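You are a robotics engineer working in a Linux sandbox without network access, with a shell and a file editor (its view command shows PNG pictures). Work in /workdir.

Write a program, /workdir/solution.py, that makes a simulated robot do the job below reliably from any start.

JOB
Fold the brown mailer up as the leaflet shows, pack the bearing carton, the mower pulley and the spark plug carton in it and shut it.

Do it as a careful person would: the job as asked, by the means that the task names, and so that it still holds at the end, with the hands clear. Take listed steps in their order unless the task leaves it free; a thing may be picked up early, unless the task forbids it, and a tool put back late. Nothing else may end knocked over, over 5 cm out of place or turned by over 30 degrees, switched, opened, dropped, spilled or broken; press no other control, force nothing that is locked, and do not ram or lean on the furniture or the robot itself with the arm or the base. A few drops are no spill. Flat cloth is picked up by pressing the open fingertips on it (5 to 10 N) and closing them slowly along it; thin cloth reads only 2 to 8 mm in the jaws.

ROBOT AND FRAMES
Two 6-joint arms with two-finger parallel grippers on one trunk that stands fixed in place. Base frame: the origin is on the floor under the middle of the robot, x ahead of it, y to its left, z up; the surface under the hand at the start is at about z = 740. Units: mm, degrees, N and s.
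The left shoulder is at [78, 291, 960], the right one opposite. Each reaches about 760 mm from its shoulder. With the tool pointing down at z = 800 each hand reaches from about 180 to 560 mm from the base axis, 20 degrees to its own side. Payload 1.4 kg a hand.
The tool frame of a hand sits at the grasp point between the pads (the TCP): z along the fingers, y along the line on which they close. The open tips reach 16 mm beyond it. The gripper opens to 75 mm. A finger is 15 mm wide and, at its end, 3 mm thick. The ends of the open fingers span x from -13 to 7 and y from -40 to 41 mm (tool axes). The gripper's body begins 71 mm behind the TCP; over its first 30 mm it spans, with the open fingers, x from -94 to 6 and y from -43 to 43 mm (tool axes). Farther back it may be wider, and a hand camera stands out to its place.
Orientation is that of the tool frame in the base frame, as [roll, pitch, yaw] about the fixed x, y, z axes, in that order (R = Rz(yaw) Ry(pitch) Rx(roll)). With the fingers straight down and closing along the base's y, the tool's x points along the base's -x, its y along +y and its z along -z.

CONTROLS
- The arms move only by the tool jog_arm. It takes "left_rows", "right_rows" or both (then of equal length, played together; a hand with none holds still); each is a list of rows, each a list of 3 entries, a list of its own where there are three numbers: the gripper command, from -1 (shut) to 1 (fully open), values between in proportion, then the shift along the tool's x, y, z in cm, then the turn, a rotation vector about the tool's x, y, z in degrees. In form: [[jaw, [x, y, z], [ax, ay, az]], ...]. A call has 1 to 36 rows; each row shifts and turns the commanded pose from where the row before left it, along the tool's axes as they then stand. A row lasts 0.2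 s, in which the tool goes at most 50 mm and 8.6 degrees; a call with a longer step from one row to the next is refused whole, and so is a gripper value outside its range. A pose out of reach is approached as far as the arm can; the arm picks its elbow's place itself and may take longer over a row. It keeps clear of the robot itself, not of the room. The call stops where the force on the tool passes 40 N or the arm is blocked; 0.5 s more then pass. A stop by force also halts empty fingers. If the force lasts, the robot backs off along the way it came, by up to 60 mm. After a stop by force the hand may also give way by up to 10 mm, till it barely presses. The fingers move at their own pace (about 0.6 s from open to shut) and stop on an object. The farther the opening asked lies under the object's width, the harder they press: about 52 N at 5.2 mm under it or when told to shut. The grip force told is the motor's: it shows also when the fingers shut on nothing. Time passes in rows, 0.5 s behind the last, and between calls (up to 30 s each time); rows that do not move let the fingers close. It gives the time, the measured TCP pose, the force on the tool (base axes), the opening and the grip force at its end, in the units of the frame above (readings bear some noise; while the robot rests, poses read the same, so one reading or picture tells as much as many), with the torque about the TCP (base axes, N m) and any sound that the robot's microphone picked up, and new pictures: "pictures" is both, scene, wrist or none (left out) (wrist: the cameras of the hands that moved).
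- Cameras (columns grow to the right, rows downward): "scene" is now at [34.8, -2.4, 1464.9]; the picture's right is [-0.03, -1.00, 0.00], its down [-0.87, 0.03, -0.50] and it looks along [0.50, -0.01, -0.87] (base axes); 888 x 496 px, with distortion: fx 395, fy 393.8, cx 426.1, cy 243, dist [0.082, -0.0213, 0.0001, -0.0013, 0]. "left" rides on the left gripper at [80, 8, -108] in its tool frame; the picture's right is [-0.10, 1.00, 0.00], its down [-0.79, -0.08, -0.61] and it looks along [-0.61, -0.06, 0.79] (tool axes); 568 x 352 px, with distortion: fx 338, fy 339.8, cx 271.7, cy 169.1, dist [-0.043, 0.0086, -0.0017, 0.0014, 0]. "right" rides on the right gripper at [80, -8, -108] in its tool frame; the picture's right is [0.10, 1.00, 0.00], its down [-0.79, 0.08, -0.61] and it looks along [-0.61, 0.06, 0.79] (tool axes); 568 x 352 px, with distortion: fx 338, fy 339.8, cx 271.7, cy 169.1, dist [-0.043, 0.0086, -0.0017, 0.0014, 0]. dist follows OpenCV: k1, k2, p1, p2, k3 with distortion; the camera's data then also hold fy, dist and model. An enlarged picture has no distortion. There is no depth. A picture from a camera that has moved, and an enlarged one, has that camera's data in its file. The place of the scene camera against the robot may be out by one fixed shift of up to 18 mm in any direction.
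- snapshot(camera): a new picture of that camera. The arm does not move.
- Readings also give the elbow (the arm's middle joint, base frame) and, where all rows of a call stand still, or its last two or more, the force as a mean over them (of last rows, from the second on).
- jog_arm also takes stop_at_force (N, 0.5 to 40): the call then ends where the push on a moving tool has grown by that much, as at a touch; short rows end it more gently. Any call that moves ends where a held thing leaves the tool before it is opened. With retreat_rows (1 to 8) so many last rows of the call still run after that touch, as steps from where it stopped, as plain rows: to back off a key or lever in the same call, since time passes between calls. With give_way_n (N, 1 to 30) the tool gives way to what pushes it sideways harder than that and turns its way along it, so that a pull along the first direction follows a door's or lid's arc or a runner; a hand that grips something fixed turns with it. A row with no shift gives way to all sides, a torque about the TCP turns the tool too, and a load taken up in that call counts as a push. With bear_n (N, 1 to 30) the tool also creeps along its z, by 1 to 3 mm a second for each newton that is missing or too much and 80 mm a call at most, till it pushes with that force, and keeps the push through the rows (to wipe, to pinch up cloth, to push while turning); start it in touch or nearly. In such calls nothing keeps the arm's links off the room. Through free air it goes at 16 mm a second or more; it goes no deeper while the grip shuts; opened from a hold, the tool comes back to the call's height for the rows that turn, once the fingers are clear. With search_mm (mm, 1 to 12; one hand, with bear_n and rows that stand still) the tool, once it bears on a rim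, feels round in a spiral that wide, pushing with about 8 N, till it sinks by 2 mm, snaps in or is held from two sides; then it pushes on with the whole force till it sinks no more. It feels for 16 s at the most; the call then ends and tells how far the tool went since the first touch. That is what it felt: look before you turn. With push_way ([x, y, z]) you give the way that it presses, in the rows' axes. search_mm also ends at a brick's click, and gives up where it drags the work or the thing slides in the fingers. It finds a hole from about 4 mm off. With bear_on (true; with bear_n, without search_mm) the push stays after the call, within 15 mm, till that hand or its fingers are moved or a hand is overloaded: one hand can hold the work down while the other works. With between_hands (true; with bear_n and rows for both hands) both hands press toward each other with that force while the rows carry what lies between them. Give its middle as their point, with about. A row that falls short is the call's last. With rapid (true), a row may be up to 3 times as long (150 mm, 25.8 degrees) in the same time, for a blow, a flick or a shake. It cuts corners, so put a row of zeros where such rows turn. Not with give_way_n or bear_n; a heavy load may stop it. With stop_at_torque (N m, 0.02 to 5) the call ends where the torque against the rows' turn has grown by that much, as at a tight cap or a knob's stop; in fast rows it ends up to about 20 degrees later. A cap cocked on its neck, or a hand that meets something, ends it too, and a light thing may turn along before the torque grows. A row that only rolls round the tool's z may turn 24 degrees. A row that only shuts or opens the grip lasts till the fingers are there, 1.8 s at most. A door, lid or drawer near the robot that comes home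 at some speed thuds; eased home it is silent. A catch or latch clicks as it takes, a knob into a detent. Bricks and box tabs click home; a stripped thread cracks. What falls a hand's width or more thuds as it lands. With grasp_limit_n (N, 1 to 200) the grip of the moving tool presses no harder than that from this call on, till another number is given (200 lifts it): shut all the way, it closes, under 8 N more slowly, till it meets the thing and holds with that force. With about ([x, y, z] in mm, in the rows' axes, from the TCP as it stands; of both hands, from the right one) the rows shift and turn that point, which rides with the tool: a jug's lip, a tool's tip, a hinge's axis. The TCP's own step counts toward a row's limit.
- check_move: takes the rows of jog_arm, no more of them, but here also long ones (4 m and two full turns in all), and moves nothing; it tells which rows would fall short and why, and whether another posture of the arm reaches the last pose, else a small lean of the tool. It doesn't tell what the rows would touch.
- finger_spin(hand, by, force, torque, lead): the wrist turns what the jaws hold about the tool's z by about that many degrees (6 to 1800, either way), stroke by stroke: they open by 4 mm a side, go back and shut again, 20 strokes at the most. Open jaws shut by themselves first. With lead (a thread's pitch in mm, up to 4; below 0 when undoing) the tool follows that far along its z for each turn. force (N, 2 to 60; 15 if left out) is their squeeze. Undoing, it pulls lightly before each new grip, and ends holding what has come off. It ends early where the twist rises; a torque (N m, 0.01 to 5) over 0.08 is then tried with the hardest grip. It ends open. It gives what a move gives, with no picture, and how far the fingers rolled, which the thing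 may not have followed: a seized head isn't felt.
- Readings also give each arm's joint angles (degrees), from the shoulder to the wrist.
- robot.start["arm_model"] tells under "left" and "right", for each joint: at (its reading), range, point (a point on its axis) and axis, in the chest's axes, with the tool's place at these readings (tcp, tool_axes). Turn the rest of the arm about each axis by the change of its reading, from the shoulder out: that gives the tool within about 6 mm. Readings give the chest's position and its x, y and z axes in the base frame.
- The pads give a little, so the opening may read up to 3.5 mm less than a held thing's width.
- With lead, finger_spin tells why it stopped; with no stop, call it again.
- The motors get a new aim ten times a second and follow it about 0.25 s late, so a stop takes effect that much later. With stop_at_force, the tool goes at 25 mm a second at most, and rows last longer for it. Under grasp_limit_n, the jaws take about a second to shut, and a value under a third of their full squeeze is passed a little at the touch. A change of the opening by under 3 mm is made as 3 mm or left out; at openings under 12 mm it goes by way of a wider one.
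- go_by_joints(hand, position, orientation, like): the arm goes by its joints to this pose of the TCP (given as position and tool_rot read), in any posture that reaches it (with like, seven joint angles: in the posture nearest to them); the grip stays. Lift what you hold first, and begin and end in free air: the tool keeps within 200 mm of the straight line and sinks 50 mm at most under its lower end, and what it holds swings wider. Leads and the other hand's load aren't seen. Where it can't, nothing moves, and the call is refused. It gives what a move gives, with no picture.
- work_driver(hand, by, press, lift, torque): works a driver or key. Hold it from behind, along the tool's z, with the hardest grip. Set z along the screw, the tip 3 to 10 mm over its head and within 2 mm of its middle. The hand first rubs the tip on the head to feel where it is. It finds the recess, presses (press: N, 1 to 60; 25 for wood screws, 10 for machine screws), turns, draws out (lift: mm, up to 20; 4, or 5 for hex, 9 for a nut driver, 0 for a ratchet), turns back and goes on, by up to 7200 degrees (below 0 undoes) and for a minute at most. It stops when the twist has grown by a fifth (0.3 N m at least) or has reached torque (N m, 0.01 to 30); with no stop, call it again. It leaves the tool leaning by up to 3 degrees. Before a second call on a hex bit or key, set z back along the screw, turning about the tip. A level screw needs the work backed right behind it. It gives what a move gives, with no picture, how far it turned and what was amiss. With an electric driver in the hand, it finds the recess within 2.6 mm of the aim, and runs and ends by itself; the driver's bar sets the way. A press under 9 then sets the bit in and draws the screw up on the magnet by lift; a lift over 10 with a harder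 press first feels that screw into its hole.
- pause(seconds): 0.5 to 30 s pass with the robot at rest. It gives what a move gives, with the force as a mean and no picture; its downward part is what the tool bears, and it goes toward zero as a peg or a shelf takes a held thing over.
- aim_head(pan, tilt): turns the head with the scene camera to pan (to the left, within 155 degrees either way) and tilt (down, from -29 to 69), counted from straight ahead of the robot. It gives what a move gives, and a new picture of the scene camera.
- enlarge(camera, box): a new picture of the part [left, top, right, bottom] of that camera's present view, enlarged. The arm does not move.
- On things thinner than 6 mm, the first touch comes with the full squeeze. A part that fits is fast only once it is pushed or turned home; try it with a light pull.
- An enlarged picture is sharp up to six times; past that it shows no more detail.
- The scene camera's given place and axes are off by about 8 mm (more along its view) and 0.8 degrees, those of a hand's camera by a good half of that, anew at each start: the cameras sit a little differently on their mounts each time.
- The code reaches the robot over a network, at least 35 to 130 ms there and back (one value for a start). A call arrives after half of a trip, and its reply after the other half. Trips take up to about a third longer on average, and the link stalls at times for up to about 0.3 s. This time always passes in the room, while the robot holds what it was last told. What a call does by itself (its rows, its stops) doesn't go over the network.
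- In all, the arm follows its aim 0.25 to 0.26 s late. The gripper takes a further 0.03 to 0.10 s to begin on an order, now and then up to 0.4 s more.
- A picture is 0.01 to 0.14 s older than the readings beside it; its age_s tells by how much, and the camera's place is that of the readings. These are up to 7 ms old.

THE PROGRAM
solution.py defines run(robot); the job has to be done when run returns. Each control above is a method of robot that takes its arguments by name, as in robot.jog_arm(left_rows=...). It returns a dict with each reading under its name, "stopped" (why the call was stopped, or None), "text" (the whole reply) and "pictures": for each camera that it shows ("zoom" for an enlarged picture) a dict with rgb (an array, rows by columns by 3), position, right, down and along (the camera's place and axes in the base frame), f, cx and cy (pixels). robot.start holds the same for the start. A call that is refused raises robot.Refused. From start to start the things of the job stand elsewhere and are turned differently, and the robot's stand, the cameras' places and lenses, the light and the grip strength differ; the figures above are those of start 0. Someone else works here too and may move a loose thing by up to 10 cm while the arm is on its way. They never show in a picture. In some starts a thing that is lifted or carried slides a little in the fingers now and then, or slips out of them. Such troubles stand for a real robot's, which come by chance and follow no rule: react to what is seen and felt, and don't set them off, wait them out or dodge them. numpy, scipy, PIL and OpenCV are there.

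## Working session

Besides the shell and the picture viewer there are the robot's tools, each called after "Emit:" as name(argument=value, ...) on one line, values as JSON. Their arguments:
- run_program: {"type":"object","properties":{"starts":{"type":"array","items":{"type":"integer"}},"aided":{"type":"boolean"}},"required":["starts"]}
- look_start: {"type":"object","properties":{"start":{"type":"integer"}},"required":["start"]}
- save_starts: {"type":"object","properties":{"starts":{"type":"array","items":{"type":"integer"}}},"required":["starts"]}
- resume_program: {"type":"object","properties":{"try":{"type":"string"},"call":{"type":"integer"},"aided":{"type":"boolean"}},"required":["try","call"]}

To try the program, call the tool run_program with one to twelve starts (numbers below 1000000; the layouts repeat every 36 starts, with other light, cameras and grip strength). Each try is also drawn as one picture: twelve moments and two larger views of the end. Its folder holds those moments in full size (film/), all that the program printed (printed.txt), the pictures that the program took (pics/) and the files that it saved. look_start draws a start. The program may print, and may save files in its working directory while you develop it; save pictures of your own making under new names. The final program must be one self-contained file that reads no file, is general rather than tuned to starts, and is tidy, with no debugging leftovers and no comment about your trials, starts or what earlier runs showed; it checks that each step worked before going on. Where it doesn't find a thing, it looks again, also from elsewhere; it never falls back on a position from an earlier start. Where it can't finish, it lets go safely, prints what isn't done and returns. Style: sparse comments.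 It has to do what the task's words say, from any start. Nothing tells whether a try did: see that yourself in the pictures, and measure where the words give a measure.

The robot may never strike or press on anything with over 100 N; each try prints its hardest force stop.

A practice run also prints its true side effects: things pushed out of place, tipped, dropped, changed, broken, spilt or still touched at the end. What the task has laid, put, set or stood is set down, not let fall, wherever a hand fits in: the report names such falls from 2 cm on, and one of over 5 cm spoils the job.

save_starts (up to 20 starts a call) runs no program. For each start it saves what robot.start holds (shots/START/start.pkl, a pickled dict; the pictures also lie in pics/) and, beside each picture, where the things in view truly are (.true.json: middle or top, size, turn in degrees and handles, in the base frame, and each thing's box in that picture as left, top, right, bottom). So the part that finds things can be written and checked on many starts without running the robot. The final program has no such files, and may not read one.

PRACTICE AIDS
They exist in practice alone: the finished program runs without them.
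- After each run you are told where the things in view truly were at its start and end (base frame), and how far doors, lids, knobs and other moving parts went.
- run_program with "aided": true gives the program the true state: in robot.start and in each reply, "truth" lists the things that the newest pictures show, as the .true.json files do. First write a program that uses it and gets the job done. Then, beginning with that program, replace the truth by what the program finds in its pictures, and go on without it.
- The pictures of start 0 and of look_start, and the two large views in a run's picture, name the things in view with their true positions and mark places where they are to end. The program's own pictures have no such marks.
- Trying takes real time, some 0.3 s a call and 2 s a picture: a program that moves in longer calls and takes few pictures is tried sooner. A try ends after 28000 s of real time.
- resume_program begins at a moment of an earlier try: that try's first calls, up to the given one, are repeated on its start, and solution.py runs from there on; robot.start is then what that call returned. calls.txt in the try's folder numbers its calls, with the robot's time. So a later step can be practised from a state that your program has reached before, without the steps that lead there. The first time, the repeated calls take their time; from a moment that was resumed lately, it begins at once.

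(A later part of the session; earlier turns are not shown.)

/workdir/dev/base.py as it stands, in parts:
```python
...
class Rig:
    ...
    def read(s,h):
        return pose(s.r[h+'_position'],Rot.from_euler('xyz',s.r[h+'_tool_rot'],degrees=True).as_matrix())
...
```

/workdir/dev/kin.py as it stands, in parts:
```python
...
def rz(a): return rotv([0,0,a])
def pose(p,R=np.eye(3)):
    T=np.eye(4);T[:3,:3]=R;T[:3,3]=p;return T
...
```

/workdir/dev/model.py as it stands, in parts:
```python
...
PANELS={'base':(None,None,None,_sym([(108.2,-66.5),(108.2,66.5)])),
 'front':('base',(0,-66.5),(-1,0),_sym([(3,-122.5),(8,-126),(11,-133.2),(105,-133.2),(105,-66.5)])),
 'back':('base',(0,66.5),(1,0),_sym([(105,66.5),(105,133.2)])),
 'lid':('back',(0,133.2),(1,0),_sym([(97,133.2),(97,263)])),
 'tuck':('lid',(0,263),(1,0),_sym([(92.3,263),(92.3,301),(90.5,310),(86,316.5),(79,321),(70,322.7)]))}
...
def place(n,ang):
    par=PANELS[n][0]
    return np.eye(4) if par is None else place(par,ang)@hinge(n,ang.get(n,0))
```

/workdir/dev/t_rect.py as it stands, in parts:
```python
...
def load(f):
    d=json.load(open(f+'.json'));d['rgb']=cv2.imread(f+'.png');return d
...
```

```bash
cd /workdir/dev; cat b.sh; for f in kin model base x ops; do echo "#### $f"; cat $f.py; done
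```

```text
#!/bin/bash
# build solution.py from dev parts
cd /workdir; cat $(for f in "$@"; do echo dev/$f.py; done) > solution.py; python3 -m py_compile solution.py
#### kin
import numpy as np
from scipy.spatial.transform import Rotation as Rot

def rotv(v):
    return Rot.from_rotvec(np.radians(v)).as_matrix()
def rx(a): return rotv([a,0,0])
def ry(a): return rotv([0,a,0])
def rz(a): return rotv([0,0,a])
def pose(p,R=np.eye(3)):
    T=np.eye(4);T[:3,:3]=R;T[:3,3]=p;return T
def inv(T):
    R=T[:3,:3].T;return pose(-R@T[:3,3],R)
def unit(v):
    v=np.asarray(v,float);return v/np.linalg.norm(v)
def rvec(R): return np.degrees(Rot.from_matrix(R).as_rotvec())
def frame(z,x):
    z=unit(z);x=np.asarray(x,float);x=unit(x-z*(x@z));return np.c_[x,np.cross(z,x),z]
DOWN=np.diag([-1.,1,-1])
LO=np.array([-148,-88,2,-88,2,-118.]);HI=np.array([173,118,175,88,178,118.])
def fk(side,q,all=False):
    s=1 if side=='left' else -1
    R=rz(-s*q[0]);p=np.array([60,300*s,960.])+R@[20,0,0];P=[p]
    R=R@ry(q[1]);p=p+R@[0,0,264];P.append(p)
    R=R@ry(q[2]-90);p=p+R@[245,0,60];P.append(p)
    R=R@ry(q[3]);p=p+R@[74,0,0];P.append(p)
    R=R@rz(s*(q[4]-90))@rx(-s*q[5])
    T=pose(p+R@[166.3,0,-44],R@np.array([[0,0,1],[0,1,0],[-1,0,0.]]))
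    return (T,P) if all else T
def ik(side,T):
    s=1 if side=='left' else -1
    w=T[:3,3]+T[:3,:3]@[-44,0,-166.3]
    d=w-[60,300*s,960];a=np.arctan2(d[1],d[0]);Rb=rz(np.degrees(a))
    M=Rb.T@T[:3,:3]@np.array([[0,0,1],[0,1,0],[-1,0,0.]]).T
    e=M[:,0];yaw=np.degrees(np.arcsin(np.clip(e[1],-1,1)));pit=np.degrees(np.arctan2(-e[2],e[0]))
    if pit<-120:pit+=360
    N=(ry(pit)@rz(yaw)).T@M;roll=np.degrees(np.arctan2(N[2,1],N[1,1]))
    c=Rb.T@d-[20,0,0]-ry(pit)@[74,0,0];r=np.hypot(c[0],c[2]);L=np.hypot(245,60)
    k=(r*r-264**2-L*L)/(2*264*L)
    if abs(k)>1:return None
    b=np.arccos(k);q1=np.degrees(np.arctan2(c[0],c[2])-np.arctan2(L*np.sin(b),264+L*np.cos(b)))
    q2=np.degrees(b+np.arctan2(60,245))
    return np.array([-s*np.degrees(a),q1,q2,pit-q1-q2+90,90+s*yaw,-s*roll])
def margin(side,T):
    q=ik(side,T)
    if q is None:return -99
    return min((q-np.maximum(LO,[-999,-999,20,-999,-999,-999])).min(),(HI-q).min())
KP=np.radians([80,80,80,10,10,10.])*1000
def jac(side,q,at):
    T=fk(side,q);J=np.zeros((6,6))
    for i in range(6):
        U=fk(side,q+np.eye(6)[i]*.01);J[:3,i]=((U-T)@np.r_[at,1])[:3]*100;J[3:,i]=np.radians(rvec(U[:3,:3]@T[:3,:3].T))*100
    return np.degrees(J)
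def loaded(side,T,F,at):
    q=ik(side,T)
    return fk(side,q+jac(side,q,at)[:3].T@F/KP)
#### model
def sind(a):return np.sin(np.radians(a))
def cosd(a):return np.cos(np.radians(a))
def about(p,R):
    p=np.array(p,float);return pose(p-R@p,R)
def _sym(half):return half+[(-u,v) for u,v in half[::-1]]
def _flip(poly,su,sv=1):return [(su*u,sv*v) for u,v in poly]
_EAR=[(105,70),(163,70),(167.3,74.4),(167.3,115.5),(142,129.3),(105,132)]
_WING=[(97,136.3),(106.5,137.6),(115,141.6),(124.6,148.9),(136.8,162.4),(147,177.2),(154.6,191.4),(154.6,235.5),(97,256)]
_INNER=[(182.1,-64),(247.3,-60.7),(247.3,-50),(250.5,-47),(250.5,-23),(247.3,-20.5),(247.3,20.5),(250.5,23),(250.5,47),(247.3,50),(247.3,60.7),(182.1,64)]
# name: (parent, hinge point, hinge axis, outline on the flat blank)
PANELS={'base':(None,None,None,_sym([(108.2,-66.5),(108.2,66.5)])),
 'front':('base',(0,-66.5),(-1,0),_sym([(3,-122.5),(8,-126),(11,-133.2),(105,-133.2),(105,-66.5)])),
 'back':('base',(0,66.5),(1,0),_sym([(105,66.5),(105,133.2)])),
 'lid':('back',(0,133.2),(1,0),_sym([(97,133.2),(97,263)])),
 'tuck':('lid',(0,263),(1,0),_sym([(92.3,263),(92.3,301),(90.5,310),(86,316.5),(79,321),(70,322.7)]))}
for _n,_s in (('L',-1),('R',1)):
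    PANELS.update({'fear'+_n:('front',(_s*105,0),(0,-_s),_flip(_EAR,_s,-1)),'bear'+_n:('back',(_s*105,0),(0,-_s),_flip(_EAR,_s)),
     'wing'+_n:('lid',(_s*97,0),(0,-_s),_flip(_WING,_s)),
     'outer'+_n:('base',(_s*108.2,0),(0,-_s),_flip([(108.2,-67.5),(175.3,-67.5),(175.3,67.5),(108.2,67.5)],_s)),
     'top'+_n:('outer'+_n,(_s*175.3,0),(0,-_s),_flip([(175.3,-64.3),(182.1,-64),(182.1,64),(175.3,64.3)],_s)),
     'inner'+_n:('top'+_n,(_s*182.1,0),(0,-_s),_flip(_INNER,_s))})
def hinge(n,a):
    _,p,ax,_=PANELS[n];return about([*p,1.5],rotv(np.array([*ax,0])*a))
def place(n,ang):
    par=PANELS[n][0]
    return np.eye(4) if par is None else place(par,ang)@hinge(n,ang.get(n,0))
#### base
import pickle,re
LOG=[]
SIDES=('left','right')
np.set_printoptions(precision=1,suppress=True,linewidth=200)
def lerp(A,B,t):
    return pose(A[:3,3]+t*(B[:3,3]-A[:3,3]),A[:3,:3]@rotv(t*rvec(A[:3,:3].T@B[:3,:3])))
class Rig:
    def __init__(s,robot):
        s.robot=robot;s.r=robot.start
        s.cmd={h:s.read(h) for h in SIDES};s.jaw={h:s.r[h+'_grip_width']/37.5-1 for h in SIDES}
    def read(s,h):
        return pose(s.r[h+'_position'],Rot.from_euler('xyz',s.r[h+'_tool_rot'],degrees=True).as_matrix())
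    def call(s,name,**k):
        s.r={**s.r,**getattr(s.robot,name)(**k)}
        x=[l for l in s.r['text'].split('\n') if l and not l.startswith(('left_','right_','clock','chest','head pan')) and 'cx and cy' not in l and 'joints allow' not in l and l!='taken' and not l.startswith('stops so far')]
        if x:print('   >>',' | '.join(x))
        if name in('jog_arm','pause'):LOG.append((dict(s.cmd),{k:v for k,v in s.r.items() if k not in('pictures','text')}));pickle.dump(LOG,open('log.pkl','wb'))
        return s.r
    def play(s,paths,**k):
        n=max(len(p) for p in paths.values());first={h:(s.cmd[h],s.jaw[h]) for h in paths}
        for i in range(0,n,36):
            a={}
            for h,p in paths.items():
                p=p+[p[-1]]*(n-len(p));rows=[]
                for T,j in p[i:i+36]:
                    D=inv(s.cmd[h])@T;rows.append([float(j),(D[:3,3]/10).tolist(),rvec(D[:3,:3]).tolist()]);s.cmd[h]=T;s.jaw[h]=j
                a[h+'_rows']=rows
            kk=dict(k)
            if i+36<n:kk.pop('pictures',None)
            s.call('jog_arm',**a,**kk)
            if s.r['stopped'] or 'out of reach' in s.r['text']:
                print('STOP',s.r['stopped'])
                m=re.search(r'can: rows? (\d+)',s.r['text'])
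                for h,p in paths.items():
                    if m and not s.r['stopped']:
                        k=i+int(m[1])-1;k-=(h+' hand out of reach') in s.r['text']
                        s.cmd[h],s.jaw[h]=p[min(k,len(p)-1)] if k>=0 else first[h]
                    else:s.cmd[h]=s.read(h)
                break
        return s.r
    def line(s,h,Ts,jaw=None,mm=35,deg=8,start=None):
        A=s.cmd[h] if start is None else start;out=[];jaw=s.jaw[h] if jaw is None else jaw
        for B in Ts:
            n=max(1,int(np.ceil(max(np.linalg.norm(B[:3,3]-A[:3,3])/mm,np.linalg.norm(rvec(A[:3,:3].T@B[:3,:3]))/deg))))
            out+=[(lerp(A,B,(i+1)/n),jaw) for i in range(n)];A=B
        return out
    def go(s,left=None,right=None,jaw=None,mm=35,deg=8,**k):
        P={}
        for h,T in zip(SIDES,(left,right)):
            if T is not None:P[h]=s.line(h,T if isinstance(T,list) else [T],jaw,mm,deg)
        return s.play(P,**k)
    def show(s,tag='',hs=SIDES):
        for h in hs:
            T=s.read(h);C=s.cmd[h]
            print(tag,h[0],'t%.1f'%s.r['clock'],'p',T[:3,3],'err',T[:3,3]-C[:3,3],rvec(T[:3,:3]@C[:3,:3].T),'F',np.array(s.r[h+'_ft_force']),'w',s.r[h+'_grip_width'])
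#### x
TIP=np.array([2,0,16.])
def truth(g):
    return {t['name'].replace('brown mailer ',''):t for t in g.r.get('truth',[])}
def report(g,tag,shot=True):
    if shot:g.call('snapshot',camera='scene')
    T=truth(g);m=T.get('brown mailer')
    ab=lambda n:''.join(w[0] for w in n.split())
    print(tag,m and (m['centre'],m['yaw'],m['tilt']),' '.join('%s=%.0f'%(ab(n),t['now']) for n,t in sorted(T.items()) if 'now' in t and abs(t['now'])>0.9))
def mframe(g):
    m=truth(g)['brown mailer'];return pose([*m['centre'][:2],740],rz(m['yaw']))
def tl(p,z,x,y=0):
    R=frame(z,x);return pose(np.array(p,float)-R@(TIP+[0,y,0]),R)
def tool(M,p,z,x):return M@tl(p,z,x)
def wall(s,a):return about([0,s*66.5,1.5],rx(s*a))
def flap(u,a):return about([u,0,1.5],ry(-a))
def lidh(a):return about([0,133.2,1.5],rx(a))
def mir(T):return np.diag([-1.,1,1,1])@T@np.diag([1.,-1,1,1])
def st(g,M,tag,h='right',y=0,shot=False):
    T=g.read(h);F=M[:3,:3].T@g.r[h+'_ft_force'];C=g.cmd[h];q=np.r_[TIP+[0,y,0],1]
    report(g,'%s tip %s cmd %s F %s w%.0f'%(tag,(inv(M)@T@q)[:3].round(),(inv(M)@C@q)[:3].round(),F,g.r[h+'_grip_width']),shot)
def bear(g,h,n=25):
    g.go(**{h:[g.cmd[h]]*8},bear_n=n,bear_on=True,push_way=(g.cmd[h][:3,:3].T@[0,0,-1]).tolist())
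#### ops
def lean(t,f=0):return [-sind(t)*cosd(f),sind(f),-cosd(t)*cosd(f)]
R=lambda p,t=12,f=0:tl(p,lean(t,f),[0,-1,0],-37.5)
def both(g,M,Ts,**k):g.go(left=[M@mir(T) for T in Ts],right=[M@T for T in Ts],**k)
def edge_cmd(a,r,N,Ft=1.5):
    F=np.array([-N*cosd(a)-Ft*sind(a),-N*sind(a)+Ft*cosd(a)])/[.27,.45]
    return r*cosd(a)+F[0],r*sind(a)+F[1]+3
def lift_pair(g,M,c,r,v,N=8,t=12,f=0,top=60):
    e=c+r
    def P(a):
        x,w=edge_cmd(a,r,N);return R([c+x,v,w],t,f)
    both(g,M,[R([e+15,v,70],t,f),R([e+15,v,20],t,f)],jaw=1);at2(g,M,R([e+15,v,20],t,f))
    both(g,M,[R([e+12,v,-4],t,f),R([e-N/.27,v,-4],t,f)]+[P(a) for a in range(0,top+1,5)],mm=7);report(g,'up')
    both(g,M,[R([c+r*cosd(top-5)+8,v,r*sind(top-5)-5],t,f),R([e+15,v,45],t,f),R([e+15,v,60],t,f)],mm=10);report(g,'pair')
def drag(g,M,W):
    P=lambda w:tl([80,0,w],lean(20,10),[0,-1,0])
    both(g,M,[P(80),P(25)],jaw=-1);both(g,M,[P(-8)],mm=8)
    q=np.r_[TIP,1];tips=lambda:np.array([(g.read(h)@q)[:2] for h in SIDES]);a=tips()
    D=W@inv(M);goal=a@D[:2,:2].T+D[:2,3]
    g.go(left=W@mir(P(-8)),right=W@P(-8),mm=12,deg=3)
    e=goal-tips();print('drag err',e.ravel())
    g.go(left=pose([*e[0],0])@g.cmd['left'],right=pose([*e[1],0])@g.cmd['right'],mm=6);print('drag err',(goal-tips()).ravel())
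    g.go(**{h:[pose([*(g.read(h)[:2,3]-g.cmd[h][:2,3]),z])@g.cmd[h] for z in (12,70)] for h in SIDES},mm=15);report(g,'dragged')
def hold(g,h,T,n=14):
    g.go(**{h:[pose([0,0,12])@T,pose([0,0,-3])@T]},mm=7,jaw=-1)
    U=g.read(h);U=pose([0,0,U[2,3]-T[2,3]])@T
    g.go(**{h:loaded(h,U,[0,0,-n],TIP)},mm=8,deg=2)
def unhold(g,h,T):
    g.go(**{h:[T,pose([0,0,60])@T]},mm=15,deg=3)
def grip(g,h,T,side,k0=1,k1=0,**k):
    g.play({h:[(T@pose([0,side*37.5*c,0]),2*c-1) for c in list(np.linspace(k0,k1,6)[1:])+[k1]*2]},**k)
def EG(s,th,ph,f,y=0,u=139,h=38):
    n='bear' if s>0 else 'fear';ang={'back' if s>0 else 'front':th,n+'R':ph}
    return place(n+'R',ang)@tl([u,s*(66.5+h),1.5],[-cosd(f),-s*sind(f),0],[s*sind(f),-cosd(f),0],y)
def side(h,T):return T if h=='right' else mir(T)
def st2(g,M,tag,shot=True):
    q=np.r_[TIP,1];o=''
    for h in SIDES:
        T=g.read(h);C=g.cmd[h];o+=' %s e%s r%s w%.0f'%(h[0],(M[:3,:3].T@((T-C)@q)[:3]).round(),(M[:3,:3].T@rvec(T[:3,:3]@C[:3,:3].T)).round(),g.r[h+'_grip_width'])
    report(g,tag+o.replace('.','').replace('  ',' ')+' |',shot)
def settle(g,want,n=2,gain=.8):
    for _ in range(n):
        P={}
        for h,T in want.items():
            U=g.read(h);C=g.cmd[h];dp=T[:3,3]-U[:3,3];dr=rvec(T[:3,:3]@U[:3,:3].T)
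            if np.linalg.norm(dp)>1.5 or np.linalg.norm(dr)>1.2:P[h]=pose(C[:3,3]+gain*dp,rotv(gain*dr)@C[:3,:3])
        if not P:break
        g.go(**P)
    g.cmd.update(want)
def shut(g,hs,jaw=-1,n=3,**k):g.play({h:[(g.cmd[h],jaw)]*n for h in hs},**k)
def at2(g,M,T):settle(g,{h:M@side(h,T) for h in SIDES})
def ang(g,M=None):
    T=truth(g);M=mframe(g) if M is None else M;A={}
    nm={'front wall':'front','back wall':'back','lid':'lid','tuck flap':'tuck'}
    for s,S in(('left','L'),('right','R')):nm.update({s+' front ear':'fear'+S,s+' back ear':'bear'+S,s+' lid wing':'wing'+S,s+' outer wall':'outer'+S,s+' wall top':'top'+S,s+' inner wall':'inner'+S})
    return {nm[n]:t['now'] for n,t in T.items() if n in nm and 'now' in t}
```

```bash
cd /workdir/dev; for f in e7 e8 clear t1; do echo "#### $f"; cat $f.py; done
```

```text
#### e7
def up(z):return pose([0,0,z])
def regrip(g,h,Ts):
    shut(g,[h],-.7);g.go(**{h:Ts});shut(g,[h],n=4)
def carry(g,M,W,T):
    g.go(**{h:[lerp(M,W,t)@side(h,T) for t in np.linspace(0,1,12)] for h in SIDES},mm=15);st2(g,W,'moved');return W
def wall_up(g,s):
    f1,f2,f3,t1,p3,pm,x1,x2=(0,26,40,42,55,137,410,430) if s>0 else (10,55,102,38,35,142,345,400)
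    M=mframe(g)
    lift_pair(g,M,105,62.5,s*93);M=mframe(g)
    v=s*104
    both(g,M,[R([190,v,30],40)],jaw=1)
    both(g,M,[R([185,v,5],40),R([152,v,5],40),EG(s,0,40,f1,-37.5)],mm=8)
    P=[(EG(s,0,40,f1,-37.5*c),2*c-1) for c in (.85,.7,.55,.4,.25,.15)]+[(EG(s,0,40,f1),-.7)]
    g.play({h:[(M@side(h,T),j) for T,j in P] for h in SIDES});at2(g,M,EG(s,0,40,f1))
    shut(g,SIDES,n=4);st2(g,M,'pinch')
    both(g,M,[EG(s,a,40,f1) for a in np.linspace(5,t1,9)])
    for h in SIDES:regrip(g,h,[M@side(h,EG(s,t1,40,f)) for f in np.linspace(f1,f2,9)])
    st2(g,M,'regrip')
    W=lambda a:up(np.interp(a,[45,70,105,130,150],[0,14,14,0,-6]))@EG(s,a,np.interp(a,[45,70,90,100,140],[40,22,2,-4,-10]),f2)
    both(g,M,[W(a) for a in np.arange(t1+5,85,5)]+[W(85)])
    M=carry(g,M,pose([x1,0,740],rz(-90)),W(85))
    both(g,M,[W(a) for a in np.linspace(90,152,14)],pictures='both');st2(g,M,'top')
    g.call('pause',seconds=30)
    both(g,M,[W(a) for a in np.linspace(148,90,13)]);st2(g,M,'90')
    M=carry(g,M,pose([x2,0,740],rz(-90)),W(90))
    both(g,M,[up(14*(s>0))@EG(s,90,a,f2) for a in np.linspace(5,p3,8)])
    for h in SIDES:regrip(g,h,[M@side(h,up(14*(s>0))@EG(s,90,p3,f)) for f in np.linspace(f2,f3,9)])
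    both(g,M,[EG(s,91,p3,f3)],mm=8);st2(g,M,'regrip')
    for h in ('right','left'):
        E=lambda a:M@side(h,EG(s,91,a,f3))
        g.go(**{h:[E(a) for a in np.linspace(p3,pm,18)]},pictures='both');st2(g,M,'ear')
        g.call('pause',seconds=30)
        g.go(**{h:[E(a) for a in np.linspace(pm,84,10)]});shut(g,[h],-.3)
        g.go(**{h:[E(84)@pose([0,0,-55]),up(50)@E(84)@pose([0,0,-55])]},mm=15);st2(g,M,'free')
        H=lambda w:M@side(h,tl([190,0,w],lean(30,15),[0,-1,0]))
        if h=='right':g.go(right=[H(120),H(25)],jaw=-1);settle(g,{h:H(25)});hold(g,h,H(3),10)
    unhold(g,'right',M@tl([190,0,3],lean(30,15),[0,-1,0]))
    both(g,M,[R([240,-20,130],25,15)],jaw=1,pictures='both');at2(g,M,R([240,-20,130],25,15));report(g,'end')
def run(robot):
    g=Rig(robot)
    wall_up(g,1);wall_up(g,-1)
#### e8
def Q(u,w,t,o=0,v=0,f=25):
    return tl([u,v,w],lean(t,f),[0,-1,0],-o/2)
def roll(g,h):
    o='left' if h=='right' else 'right';M=mframe(g)
    S=lambda T:M@side(h,T)
    H=lambda w:S(tl([-20,0,w],lean(-22,20),[0,-1,0]))
    g.play({o:g.line(o,[H(110),H(30)],-1),h:g.line(h,[S(R([265,0,90],12,10)),S(R([263,0,20],12,10))],1)})
    settle(g,{o:H(30),h:S(R([263,0,20],12,10))})
    hold(g,o,H(3),18);report(g,'held');M=mframe(g)
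    V=lambda fu,fw:M[:3,:3]@[fu if h=='right' else -fu,0,fw]
    def P(a):
        r=np.interp(a,[0,70,90],[68,66,56]);N=np.interp(a,[0,50,75],[5,5,1]);Ft=np.interp(a,[0,25],[1,4.5])
        return loaded(h,S(R([179+r*cosd(a),0,-1+r*sind(a)],12,10)),V(-N*cosd(a)-Ft*sind(a),-N*sind(a)+Ft*cosd(a)),TIP+[0,-37.5 if h=='right' else 37.5,0])
    g.go(**{h:[S(R([260,0,-3],12,10)),loaded(h,S(R([247,0,-2],12,10)),V(-5,0),TIP)]+[P(a) for a in range(0,101,5)]},mm=7,pictures='scene');report(g,'lift',0)
    g.go(**{h:[S(R([200,0,50],12,10)),S(R([255,0,45],12,10)),S(R([265,0,90],12,10))]},mm=12);report(g,'set')
    g.go(**{h:[S(Q(275,60,58)),S(Q(265,11,58))]},jaw=-1,mm=20);settle(g,{h:S(Q(265,11,58))})
    A=lambda a,r,t=58,F=4:loaded(h,S(Q(108.2+r*cosd(a)+3*sind(a),1.5+r*sind(a)-3*cosd(a),t)),V(-F*sind(a),F*cosd(a)),TIP)
    g.go(**{h:[S(Q(200,10,58)),A(7,76),A(15,70),A(25,60),A(35,55)]},mm=8,pictures='both');report(g,'35',0)
    g.go(**{h:[A(a,55) for a in range(40,71,5)]},mm=8,pictures='both');report(g,'70',0)
    g.go(**{h:[A(a,55,62) for a in range(75,91,5)]},mm=8,pictures='both');st(g,M,'90',h)
    U=97
    g.play({h:[(S(Q(U,55,62,k)),k/37.5-1) for k in np.linspace(0,62,12)]},pictures='both');report(g,'open',0)
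    g.play({h:[(S(Q(U,55,t,62)),62/37.5-1) for t in np.linspace(58,25,10)]},pictures='both');report(g,'t25',0)
    g.play({h:[(S(Q(U+3,52,t,60)),60/37.5-1) for t in np.linspace(21,0,7)]},pictures='both');st(g,M,'t0',h)
    g.play({h:[(S(Q(108,np.interp(k,[30,50,60],[22,30,52]),0,k)),k/37.5-1) for k in np.linspace(58,30,12)]},pictures='both');st(g,M,'k30',h)
    g.play({h:[(S(Q(110,22,0,max(k,9))),k/37.5-1) for k in np.linspace(26,0,8)]+[(S(Q(110,22,0,9)),-1)]*3},pictures='both');st(g,M,'shut',h)
    g.play({h:[(S(Q(118,22,0,26)),26/37.5-1)]*3+g.line(h,[S(Q(118,110,0,26))],26/37.5-1,15,start=S(Q(118,22,0,26)))},pictures='both');report(g,'out',0)
    unhold(g,o,H(3));report(g,'done')
def run(robot):
    g=Rig(robot);report(g,'start');M=mframe(g)
    roll(g,'right')
#### clear
import sys,os;D='/workdir/dev'
exec(open(D+'/kin.py').read());exec(open(D+'/model.py').read())
import cv2
from scipy.spatial import cKDTree
def boxpts(x0,x1,y0,y1,z0,z1,st=7):
    g=[np.linspace(a,b,max(2,int(abs(b-a)/st)+2)) for a,b in((x0,x1),(y0,y1),(z0,z1))]
    return np.stack(np.meshgrid(*g),-1).reshape(-1,3)
def ball(c,r):
    k=np.arange(70)+.5;z=1-2*k/70;a=k*2.39996;s=np.sqrt(1-z*z);return c+r*np.c_[s*np.cos(a),s*np.sin(a),z]
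def hand(h,T,jaw):
    w=(jaw+1)*18.75;o={}
    for s,n in((1,'f+'),(-1,'f-')):
        P=[]
        for d in list(range(0,30,3))+list(range(30,88,6)):
            x0=np.interp(d,[0,30,70,87],[-1,-31,-70,-94]);t=np.interp(d,[0,30,70,87],[3,9,27,20])
            P+=[[x,s*(w+y),16-d] for x in np.linspace(x0,7,int((7-x0)/5)+2) for y in (0,t*np.interp(x,[x0,x0+.5*(7-x0),7],[.5,1,1]))]
        o[n]=np.array(P)
    o['body']=boxpts(-94,6,-45,45,-101,-68,10)
    o['motor']=np.array([[-44+30*cosd(a),30*sind(a),z] for a in range(0,360,30) for z in range(-170,-100,10)])
    sg=1 if h=='left' else -1
    o['cam']=np.vstack([boxpts(72,100,sg*8-13,sg*8+13,-134,-102),boxpts(0,80,-9,9,-115,-97)])
    o={k:v@T[:3,:3].T+T[:3,3] for k,v in o.items()}
    q=ik(h,T)
    if q is not None:
        P=fk(h,q,True)[1]
        o['wrist']=np.vstack([ball(P[3],48),ball(P[2],48)]);o['arm']=np.vstack([ball(p,38) for p in np.linspace(P[2],P[1],6)[1:]])
    return o
def polydist(poly,Q):
    A=np.array(poly,float);B=np.roll(A,-1,0);E=B-A;d=Q[:,None,:2]-A
    t=np.clip((d*E).sum(2)/(E*E).sum(1),0,1);e=np.linalg.norm(d-t[...,None]*E,axis=2).min(1)
    y=Q[:,1:2];cr=((A[:,1]>y)!=(B[:,1]>y))&(Q[:,:1]<A[:,0]+(y-A[:,1])*E[:,0]/np.where(E[:,1]==0,1e-9,E[:,1]))
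    e=np.where(cr.sum(1)%2==1,0,e)
    return np.hypot(e,Q[:,2]-1.5)-1.5
def check(tag,M,ang,lim=10,**hs):
    out=[];H={}
    for h,(T,j) in hs.items():
        T=M@T;H[h]=P=hand(h,T,j);m=margin(h,T);s=[]
        for part,X in P.items():
            Y=X@inv(M)[:3,:3].T+inv(M)[:3,3]
            if Y[:,2].min()<lim:s.append('%s/table %.0f'%(part,Y[:,2].min()))
            for n in PANELS:
                I=inv(place(n,ang));d=polydist(PANELS[n][3],Y@I[:3,:3].T+I[:3,3]).min()
                if d<lim and not(place(n,ang)[2,2]>.999 and abs(place(n,ang)[2,3])<1):s.append('%s/%s %.0f'%(part,n,d))
            c=np.linalg.norm(np.maximum(0,np.c_[X[:,0]-155,X[:,2]-895]),axis=1).min()
            if c<25 and part!='arm':s.append('%s/CHEST %.0f'%(part,c))
        out.append('%s m%.0f %s'%(h[0].upper(),m,', '.join(s)))
    if len(H)==2:
        d=cKDTree(np.vstack(list(H['left'].values()))).query(np.vstack(list(H['right'].values())))[0].min()
        out.append('arms %.0f'%d)
    print(tag,' | '.join(out))
def draw(M,ang,views=((-60,25),(0,5),(-90,5)),S=380,**hs):
    ims=[]
    for az,el in views:
        f=-np.array([cosd(el)*cosd(az),cosd(el)*sind(az),sind(el)]);r=unit(np.cross(f,[0,0,1]));d=np.cross(f,r);k=S/560
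        pr=lambda X:np.c_[(X-[0,20,110])@r*k+S/2,(X-[0,20,110])@d*k+S/2]
        im=np.full((S,S,3),255,np.uint8);items=[]
        for n in PANELS:
            T=place(n,ang);X=np.c_[PANELS[n][3],np.full(len(PANELS[n][3]),1.5)]@T[:3,:3].T+T[:3,3]
            cv2.polylines(im,[pr(X).astype(np.int32)],True,(30,90,170),1,cv2.LINE_AA)
        for h,(T,j) in hs.items():
            for part,X in hand(h,M@T,j).items():
                Y=X@inv(M)[:3,:3].T+inv(M)[:3,3];o=im.copy()
                cv2.fillPoly(o,[cv2.convexHull(pr(Y).astype(np.int32))],(200,60,0) if h=='left' else (0,130,0));im=cv2.addWeighted(im,.7,o,.3,0)
        ims.append(im)
    return np.hstack(ims)
TIP=np.array([2,0,16.])
def tl(p,z,x,y=0):
    R=frame(z,x);return pose(np.array(p,float)-R@(TIP+[0,y,0]),R)
def mir(T):return np.diag([-1.,1,1,1])@T@np.diag([1.,-1,1,1])
def work(x,y=0,yaw=-90):return pose([x,y,740],rz(yaw))
#### t1
exec(open('/workdir/dev/clear.py').read())
def EG(s,th,ph,f,u=138,h=36):
    n='bear' if s>0 else 'fear';w='back' if s>0 else 'front'
    ang={w:th,n+'R':ph,n+'L':ph}
    return place(n+'R',ang)@tl([u,s*(66.5+h),1.5],[-cosd(f),-s*sind(f),0],[s*sind(f),-cosd(f),0]),ang
if __name__=='__main__':
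  for cx in (340,400):
    M=work(cx);print('cx',cx)
    for th,ph,f in((0,40,0),(50,40,0),(50,40,32),(70,30,32),(90,10,32),(105,0,32),(120,0,32),(120,-8,32),(90,45,32),(90,90,32),(90,110,32)):
        T,a=EG(1,th,ph,f);check('B %d %d %d'%(th,ph,f),M,a,right=(T,-.9),left=(mir(T),-.9)) if ph>60 else check('B %d %d %d'%(th,ph,f),M,a,right=(T,-.9))
  for cx in (380,440):
    M=work(cx);print('cx',cx)
    for th,ph,f in((0,40,0),(0,45,20),(50,40,20),(50,40,60),(90,10,60),(120,0,60),(120,0,45),(90,45,60),(90,90,60),(90,45,80),(90,90,80),(90,120,80)):
        T,a=EG(-1,th,ph,f);a.update(back=65,bearL=55,bearR=55);check('F %d %d %d'%(th,ph,f),M,a,right=(T,-.9),left=(mir(T),-.9)) if ph>60 else check('F %d %d %d'%(th,ph,f),M,a,right=(T,-.9))
```

```bash
cd /workdir; cut -c1-330 runs/032_start7/printed.txt | head -60; cat runs/032_start7/calls.txt | cut -c1-100 | sed -n 1,130p | awk 'NR%1==0' | tr '\n' ';' | cut -c1-5000
```

```text
up ([361.0, -47.0, 742.0], -91.0, 0) lbe=38 rbe=44
pair ([360.0, -48.0, 742.0], -91.0, 0) lbe=16 rbe=18
pinch l e[ 4 0 10] r[-1 -2 1] w2 r e[-0 -1 -3] r[3 0 3] w2 | ([359.0, -62.0, 748.0], -91.0, 3) lbe=43 llw=1 low=2 rbe=38
regrip l e[ 2 -1 4] r[-2 -2 2] w2 r e[-0 0 4] r[-1 1 -1] w2 | ([356.0, -46.0, 745.0], -99.0, 3) bw=34 lbe=46 llw=1 rbe=38
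moved l e[ 6 -14  8] r[-6 -4 0] w2 r e[1 5 9] r[2 2 0] w2 | ([401.0, -17.0, 759.0], -86.0, 7) bw=78 lbe=3 llw=1 rbe=14 rlw=-8 row=5
top l e[ 1 -5 5] r[-6 -4 0] w4 r e[-5 6 33] r[5 4 3] w3 | ([410.0, -17.0, 747.0], -81.0, 5) bw=141 lbe=-9 llw=1 low=1 rbe=-5 rfe=1 riw=1 rlw=-22 rwt=1
90 l e[ 4 -11  2] r[-4 -3 0] w2 r e[-1 11 8] r[5 1 1] w2 | ([407.0, -20.0, 756.0], -84.0, 5) bw=88 lbe=-4 llw=1 rbe=10 riw=1 rlw=-15 row=2 rwt=1
moved l e[ 3 -13  2] r[-5 -3 1] w2 r e[-0 8 8] r[4 1 1] w2 | ([425.0, -19.0, 756.0], -84.0, 5) bw=87 lbe=-4 llw=1 rbe=10 riw=1 rlw=-16 row=2 rwt=1
regrip l e[ 0 -1 -1] r[-0 -0 -1] w2 r e[-2 2 8] r[0 1 0] w2 | ([428.0, -1.0, 750.0], -92.0, 5) lbe=57 lfe=1 llw=1 rbe=57 riw=1 rlw=-10 row=4 rwt=1
ear l e[-2 3 1] r[ 1 1 -0] w2 r e[ 0 -3 6] r[-2 2 -0] w2 | ([433.0, 3.0, 752.0], -93.0, 5) bw=90 lbe=58 llw=1 l=-3 rbe=138 rlw=-10 row=4 rwt=1
free l e[-3 -2 -3] r[-1 -0 1] w2 r e[ 0 -1 0] r[-0 1 0] w26 | ([430.0, 0.0, 749.0], -90.0, 4) bw=88 lbe=57 lfe=1 llw=1 rbe=82 rlw=-10 row=4 rwt=1
ear l e[-10 -12 -7] r[-4 3 -2] w2 r e[-15 26 26] r[5 5 0] w0 | ([422.0, -1.0, 750.0], -88.0, 1) bw=86 lbe=132 lfe=1 llw=1 low=4 lwt=2 l=-1 rbe=82 rfe=1 riw=6 row=-10 rwt=4
free l e[-1 0 -3] r[-0 -0 -0] w26 r e[-15 26 26] r[5 5 0] w0 | ([425.0, 0.0, 744.0], -89.0, 1) lbe=79 lfe=1 llw=1 low=3 lwt=1 l=-1 rbe=82 rfe=1 row=1
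end ([425.0, 0.0, 744.0], -89.0, 1) lbe=79 lfe=1 liw=1 llw=1 low=3 lwt=1 rbe=82 rlw=-10 row=1
up ([417.0, -5.0, 741.0], -90.0, 0) lbe=79 lfe=44 liw=2 low=5 lwt=2 rbe=82 rfe=46
pair ([420.0, -22.0, 741.0], -88.0, 0) lbe=79 lfe=19 liw=1 lwt=1 rbe=82 rfe=20
pinch l e[-1 2 -0] r[-1 0 2] w2 r e[-3 1 4] r[1 1 0] w3 | ([425.0, -23.0, 744.0], -91.0, 1) fw=1 lbe=78 lfe=41 liw=1 lwt=1 rbe=82 rfe=38
regrip l e[1 1 3] r[ 1 -1 -0] w2 r e[-2 5 4] r[2 1 2] w2 | ([434.0, -26.0, 744.0], -93.0, 2) fw=34 lbe=78 lfe=37 liw=1 rbe=82 rfe=39
moved l e[4 8 8] r[ 1 -2 0] w2 r e[-5 10 5] r[5 1 2] w2 | ([359.0, 4.0, 753.0], -88.0, 5) fw=83 lbe=78 lfe=11 low=3 lwt=2 rbe=82 rfe=2
top l e[ 8 9 35] r[-3 -3 4] w3 r e[-1 8 16] r[7 5 3] w3 | ([348.0, 6.0, 745.0], -82.0, 3) fw=142 lbe=78 lfe=-6 lwt=1 rbe=82 rfe=-12
90 l e[ 6 -8 10] r[-4 -4 1] w2 r e[-4 4 5] r[2 2 1] w2 | ([343.0, 7.0, 753.0], -84.0, 4) fw=93 lbe=78 lfe=8 low=2 lwt=3 rbe=82 rfe=-7
moved l e[ 7 -7 10] r[-2 -3 1] w2 r e[-2 9 6] r[3 1 1] w2 | ([403.0, 7.0, 754.0], -82.0, 5) bw=67 fw=91 lbe=78 lfe=10 low=2 lwt=2 rbe=82 rfe=-9
regrip l e[-2 -0 2] r[ 0 -0 -0] w2 r e[-0 -1 1] r[ 0 0 -0] w2 | ([406.0, 0.0, 749.0], -91.0, 3) fw=88 lbe=78 lfe=35 low=3 lwt=1 rbe=82 rfe=30
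ear l e[7 5 4] r[ 2 -1 -1] w2 r e[-2 4 -3] r[ 2 -1 -1] w3 | ([403.0, -15.0, 748.0], -95.0, 3) bw=68 fw=86 lbe=78 lfe=32 low=2 lwt=1 rbe=82 rfe=140
free l e[3 0 4] r[ 0 -0 -0] w2 r e[ 2 1 -2] r[ 0 -1 0] w26 | ([404.0, -7.0, 748.0], -92.0, 3) fw=87 lbe=78 lfe=34 low=2 lwt=1 rbe=82 rfe=81 rlw=-10
ear l e[-12  1  8] r[-0 1 1] w2 r e[-18 21 22] r[4 6 0] w0 | ([404.0, -3.0, 746.0], -94.0, 2) fw=90 lbe=78 lfe=138 lwt=1 rbe=82 rfe=81 row=2
free l e[-3 -0 -2] r[-0 -0 -0] w26 r e[-18 21 22] r[5 6 0] w0 | ([403.0, -3.0, 742.0], -93.0, 0) fw=85 lbe=78 lfe=82 rbe=82 rfe=81 rlw=-10
end ([403.0, -3.0, 742.0], -93.0, 0) lbe=78 lfe=82 lwt=1 rbe=82 rfe=81 rlw=-10
1 2.5 s jog_arm;2 3.3 s jog_arm;3 8.7 s jog_arm;4 8.7 s snapshot;5 11.3 s jog_arm;6 11.4 s snapshot;7 12.8 s jog_arm;8 16.0 s jog_arm;9 17.9 s jog_arm;10 18.7 s jog_arm;11 20.3 s jog_arm;12 20.4 s snapshot;13 22.8 s jog_arm;14 24.0 s jog_arm;15 26.5 s jog_arm;16 28.1 s jog_arm;17 29.5 s jog_arm;18 31.9 s jog_arm;19 33.4 s jog_arm;20 33.5 s snapshot;21 35.9 s jog_arm;22 38.9 s jog_arm;23 39.0 s snapshot;24 42.4 s jog_arm;25 42.5 s snapshot;26 73.1 s pause;27 76.3 s jog_arm;28 76.3 s snapshot;29 79.3 s jog_arm;30 79.4 s snapshot;31 81.9 s jog_arm;32 83.1 s jog_arm;33 85.5 s jog_arm;34 87.1 s jog_arm;35 88.5 s jog_arm;36 90.8 s jog_arm;37 92.4 s jog_arm;38 93.4 s jog_arm;39 93.5 s snapshot;40 97.7 s jog_arm;41 97.8 s snapshot;42 128.3 s pause;43 130.9 s jog_arm;44 132.3 s jog_arm;45 134.5 s jog_arm;46 134.6 s snapshot;47 137.0 s jog_arm;48 137.8 s jog_arm;49 138.5 s jog_arm;50 140.1 s jog_arm;51 141.7 s jog_arm;52 145.9 s jog_arm;53 146.0 s snapshot;54 176.6 s pause;55 179.1 s jog_arm;56 180.5 s jog_arm;57 182.7 s jog_arm;58 182.8 s snapshot;59 184.8 s jog_arm;60 186.6 s jog_arm;61 187.4 s jog_arm;62 188.2 s jog_arm;63 188.2 s snapshot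;64 190.0 s jog_arm;65 190.8 s jog_arm;66 196.2 s jog_arm;67 196.3 s snapshot;68 198.9 s jog_arm;69 198.9 s snapshot;70 200.3 s jog_arm;71 203.5 s jog_arm;72 205.5 s jog_arm;73 206.3 s jog_arm;74 207.1 s jog_arm;75 213.2 s jog_arm;76 213.3 s snapshot;77 215.8 s jog_arm;78 217.2 s jog_arm;79 219.6 s jog_arm;80 221.2 s jog_arm;81 222.6 s jog_arm;82 224.9 s jog_arm;83 226.5 s jog_arm;84 226.6 s snapshot;85 229.2 s jog_arm;86 232.2 s jog_arm;87 232.2 s snapshot;88 235.7 s jog_arm;89 235.8 s snapshot;90 266.3 s pause;91 269.6 s jog_arm;92 269.7 s snapshot;93 272.7 s jog_arm;94 272.8 s snapshot;95 275.0 s jog_arm;96 276.4 s jog_arm;97 278.8 s jog_arm;98 280.4 s jog_arm;99 281.7 s jog_arm;100 284.1 s jog_arm;101 285.7 s jog_arm;102 286.5 s jog_arm;103 286.6 s snapshot;104 290.9 s jog_arm;105 291.0 s snapshot;106 321.6 s pause;107 324.2 s jog_arm;108 325.6 s jog_arm;109 327.7 s jog_arm;110 327.8 s snapshot;111 329.8 s jog_arm;112 330.6 s jog_arm;113 332.2 s jog_arm;114 333.8 s jog_arm;115 338.0 s jog_arm;116 338.1 s snapshot;117 368.7 s pause;118 371.3 s jog_arm;119 372.6 s jog_arm;120 374.8 s jog_arm;121 374.9 s snapshot;122 376.9 s jog_arm;123 378.3 s jog_arm;124 379.1 s jog_arm;125 379.9 s jog_arm;126 380.0 s snapshot;
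```

```bash
cd /workdir; ls runs/032_start7/pics | grep -v json | tr '\n' ' '; cat dev/mont.py; ls runs/032_start7/film
```

```text
000_left.png 000_right.png 000_scene.png 005_scene.png 007_scene.png 014_scene.png 024_scene.png 028_scene.png 029_left.png 029_right.png 029_scene.png 030_scene.png 034_scene.png 036_scene.png 047_scene.png 048_right.png 048_scene.png 049_scene.png 055_scene.png 062_left.png 062_scene.png 063_scene.png 069_scene.png 071_left.png 071_right.png 071_scene.png 074_scene.png 078_scene.png 080_scene.png 088_scene.png 097_scene.png 100_scene.png 101_left.png 101_right.png 101_scene.png 102_scene.png 106_scene.png 108_scene.png 117_scene.png 118_right.png 118_scene.png 119_scene.png 125_scene.png 130_left.png 130_scene.png 131_scene.png 137_scene.png 139_left.png 139_right.png 139_scene.png 142_scene.png #!/usr/bin/env python3
# usage: mont.py cols width files...  -> pics/m.png
import sys,os
from PIL import Image,ImageDraw
c=int(sys.argv[1]);W=int(sys.argv[2]);fs=sys.argv[3:]
ims=[Image.open(f).convert('RGB') for f in fs]
ims=[i.resize((W,int(i.height*W/i.width)),Image.LANCZOS) for i in ims]
rows=[ims[i:i+c] for i in range(0,len(ims),c)];H=[max(i.height for i in r) for r in rows]
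M=Image.new('RGB',(W*c,sum(H)));d=ImageDraw.Draw(M);k=0
for a,r in enumerate(rows):
    for b,i in enumerate(r):
        M.paste(i,(b*W,sum(H[:a])));d.text((b*W+3,sum(H[:a])+2),os.path.basename(fs[k])[:-4],fill=(0,255,255));k+=1
M.save('/workdir/pics/m.png')
00_0s.png
01_26s.png
02_39s.png
03_85s.png
04_135s.png
05_177s.png
06_213s.png
07_232s.png
08_287s.png
09_338s.png
10_375s.png
11_380s.png
```

```bash
cd /workdir; python3 - <<'E'
from PIL import Image
import os
os.makedirs('pics/c',exist_ok=True)
for n in ['063','069','074','078','080','088','097','100','106']:
    Image.open(f'runs/032_start7/pics/{n}_scene.png').crop((230,20,650,320)).save(f'pics/c/{n}.png')
E
python3 dev/mont.py 3 500 pics/c/{063,069,074,078,080,088,097,100,106}.png
```

```text
(no output)
```

View /workdir/pics/m.png

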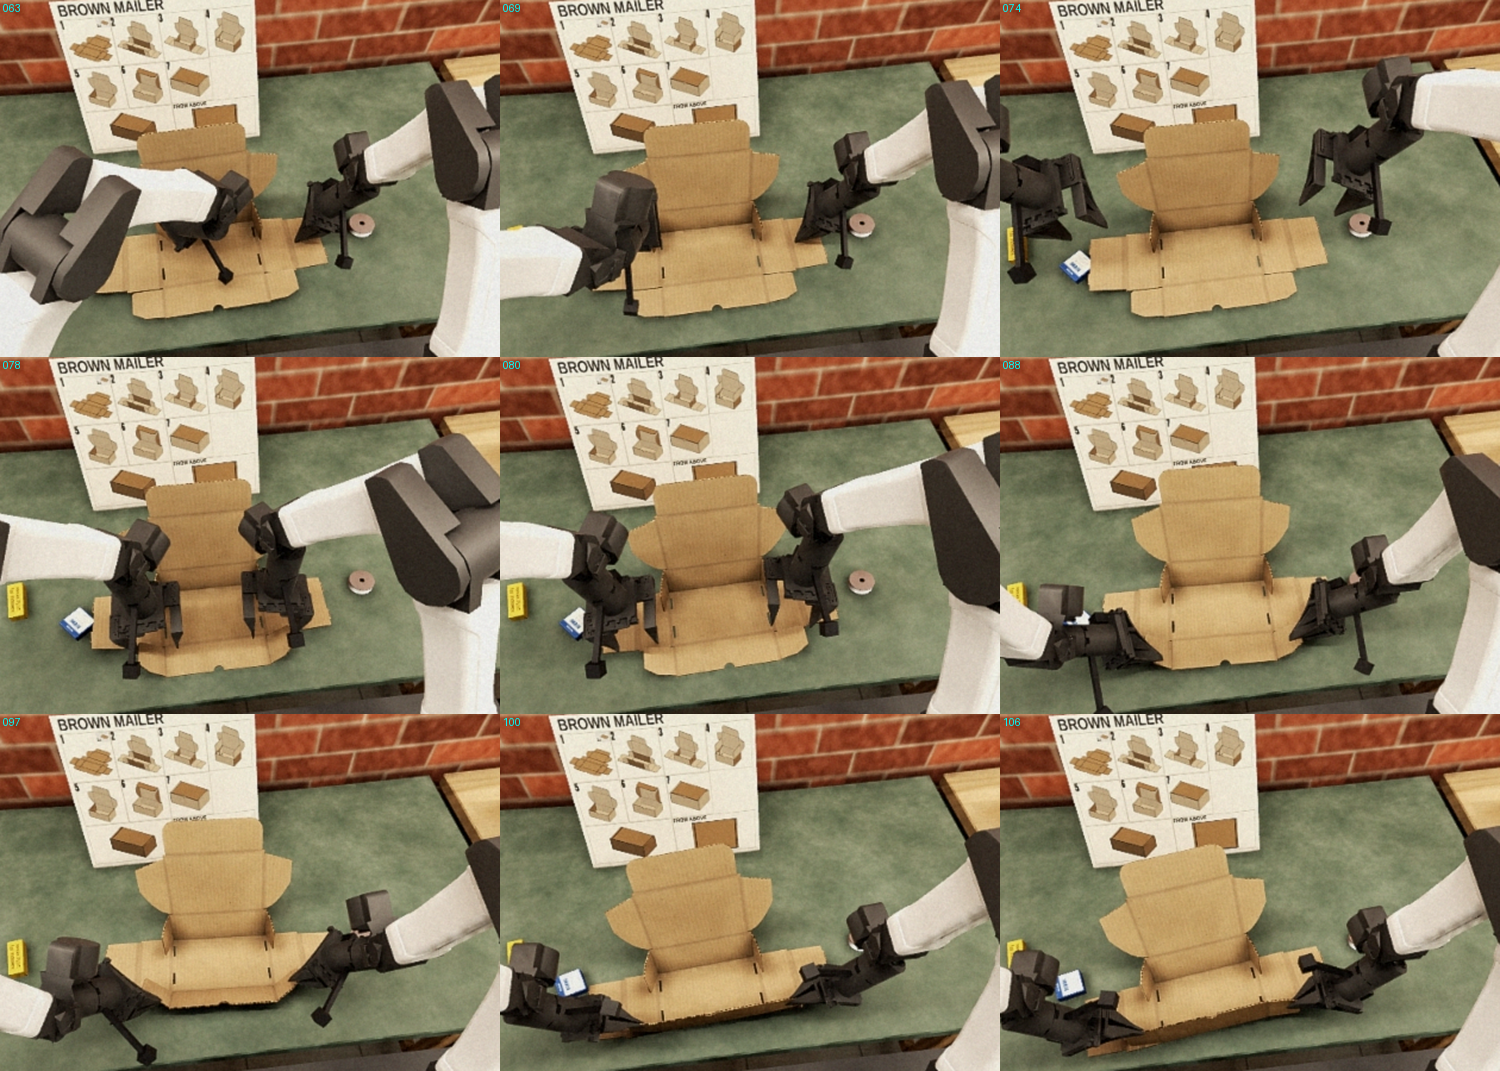

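```bash
cd /workdir; cat runs/032_start7/pics/074_scene.json | head -c 900; echo; ls runs/032_start7; python3 - <<'E'
import pickle
L=pickle.load(open('runs/032_start7/log.pkl','rb'))
print(len(L)); print(L[60][1].keys())
for c,r in L:
    t={x['name'].replace('brown mailer ',''):x for x in r.get('truth',[])}
    if 'back wall' in t: print(r['clock'],t['back wall'].get('now'),end='; ')
print(L[60][1]['truth'][:4])
E
```

```text
{"position": [30.8, -8.9, 1461.8], "right": [-0.1157, -0.9933, 0.0], "down": [-0.8789, 0.1023, -0.4659], "along": [0.4627, -0.0539, -0.8849], "f": 316.4, "cx": 426.1, "cy": 243.0, "fy": 315.5, "dist": [0.082, -0.0213, 0.0001, -0.0013, 0], "model": "radial", "age_s": 0.106}
calls.txt
film
film.png
log.pkl
pics
printed.txt
solution.py
98
dict_keys(['stopped', 'clock', 'left_position', 'left_tool_rot', 'left_ft_force', 'left_torque', 'left_grip_width', 'left_finger_force', 'left_joint angles', 'left_elbow', 'right_position', 'right_tool_rot', 'right_ft_force', 'right_torque', 'right_grip_width', 'right_finger_force', 'right_joint angles', 'right_elbow', 'chest position', 'chest axes', 'head pan, tilt', 'truth', 'arm_model', "left joints allow a turn about the tool's z of", "right joints allow a turn about the tool's z of", 'taken', 'left_mean force', 'right_mean force'])
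2.5 -0.0; 3.3 -0.0; 8.7 -0.0; 11.3 -0.0; 12.8 -0.0; 16.0 -0.0; 17.9 -0.1; 18.7 -0.1; 20.3 -0.0; 22.8 39.3; 24.0 33.9; 26.5 32.6; 28.1 32.6; 29.5 33.4; 31.9 33.6; 33.4 34.1; 35.9 77.4; 38.9 78.0; 42.4 141.0; 73.1 141.1; 76.3 87.5; 79.3 86.9; 97.7 90.1; 128.3 90.0; 130.9 88.1; 132.3 88.1; 134.5 88.2; 145.9 85.7; 176.6 85.9; 179.1 86.0; 180.5 81.8; 276.4 67.1; 278.8 67.1; 280.4 67.2; 281.7 67.2; 284.1 67.2; 285.7 67.3; 286.5 67.3; 290.9 67.7; 321.6 67.7; [{'name': 'brown mailer', 'centre': [434.0, -27.0, 745.0], 'size': [216.0, 133.0, 3.0], 'yaw': -94.0, 'tilt': 3, 'foot_top_z': [740.0, 750.0]}, {'name': 'bearing carton', 'centre': [423.0, 274.0, 748.0], 'size': [54.0, 54.0, 16.0], 'yaw': 41.0, 'tilt': 0, 'foot_top_z': [740.0, 756.0]}, {'name': 'brown mailer inside', 'top': [438.0, -28.0, 746.0], 'size': [172.0, 106.0], 'yaw': -94.0}, {'name': 'mower pulley', 'centre': [452.0, -342.0, 748.0], 'size': [54.0, 54.0, 16.0], 'yaw': -23.0, 'tilt': 0, 'foot_top_z': [740.0, 756.0]}]
```

```bash
cd /workdir; cat > dev/ov.py <<'E'
import json,cv2,sys
exec(open('/workdir/dev/kin.py').read());exec(open('/workdir/dev/model.py').read())
def proj(c,X):
    X=np.asarray(X,float)-c['position'];d=X@c['along'];x=X@c['right']/d;y=X@c['down']/d
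    k=c.get('dist',[0]*5);r2=x*x+y*y;s=1+k[0]*r2+k[1]*r2*r2
    xd=x*s+2*k[2]*x*y+k[3]*(r2+2*x*x);yd=y*s+k[2]*(r2+2*y*y)+2*k[3]*x*y
    return np.stack([c['f']*xd+c['cx'],c.get('fy',c['f'])*yd+c['cy']],-1)
def outline(M,ang,n):
    T=M@place(n,ang);P=np.array(PANELS[n][3]);return np.c_[P,np.full(len(P),3)]@T[:3,:3].T+T[:3,3]
def overlay(f,M,ang,k=3,box=None,col=(0,255,255),im=None):
    c=json.load(open(f[:-4]+'.json'))
    if im is None:im=cv2.resize(cv2.imread(f),None,fx=k,fy=k,interpolation=cv2.INTER_CUBIC)
    for n in PANELS:cv2.polylines(im,[((proj(c,outline(M,ang,n))+.5)*k*16).astype(np.int32)],True,col,1,cv2.LINE_AA,4)
    return im
E
python3 - <<'E'
exec(open('/workdir/dev/ov.py').read())
S=[('069',(425,0,-89)),('074',(425,0,-89)),('078',(417,-5,-90)),('080',(420,-22,-88)),('088',(425,-23,-91)),('097',(434,-26,-93))]
ims=[]
for n,(x,y,a) in S:
    f=f'/workdir/runs/032_start7/pics/{n}_scene.png';M=pose([x,y,740],rz(a))
    im=overlay(f,M,dict(back=82,bearL=80,bearR=80));im=overlay(f,M,dict(back=67,bearL=80,bearR=80),col=(255,0,255),im=im)
    ims.append(im[80*3:290*3,330*3:520*3])
cv2.imwrite('/workdir/pics/m.png',np.vstack([np.hstack(ims[:3]),np.hstack(ims[3:])]))
E
```

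```text
(no output)
```

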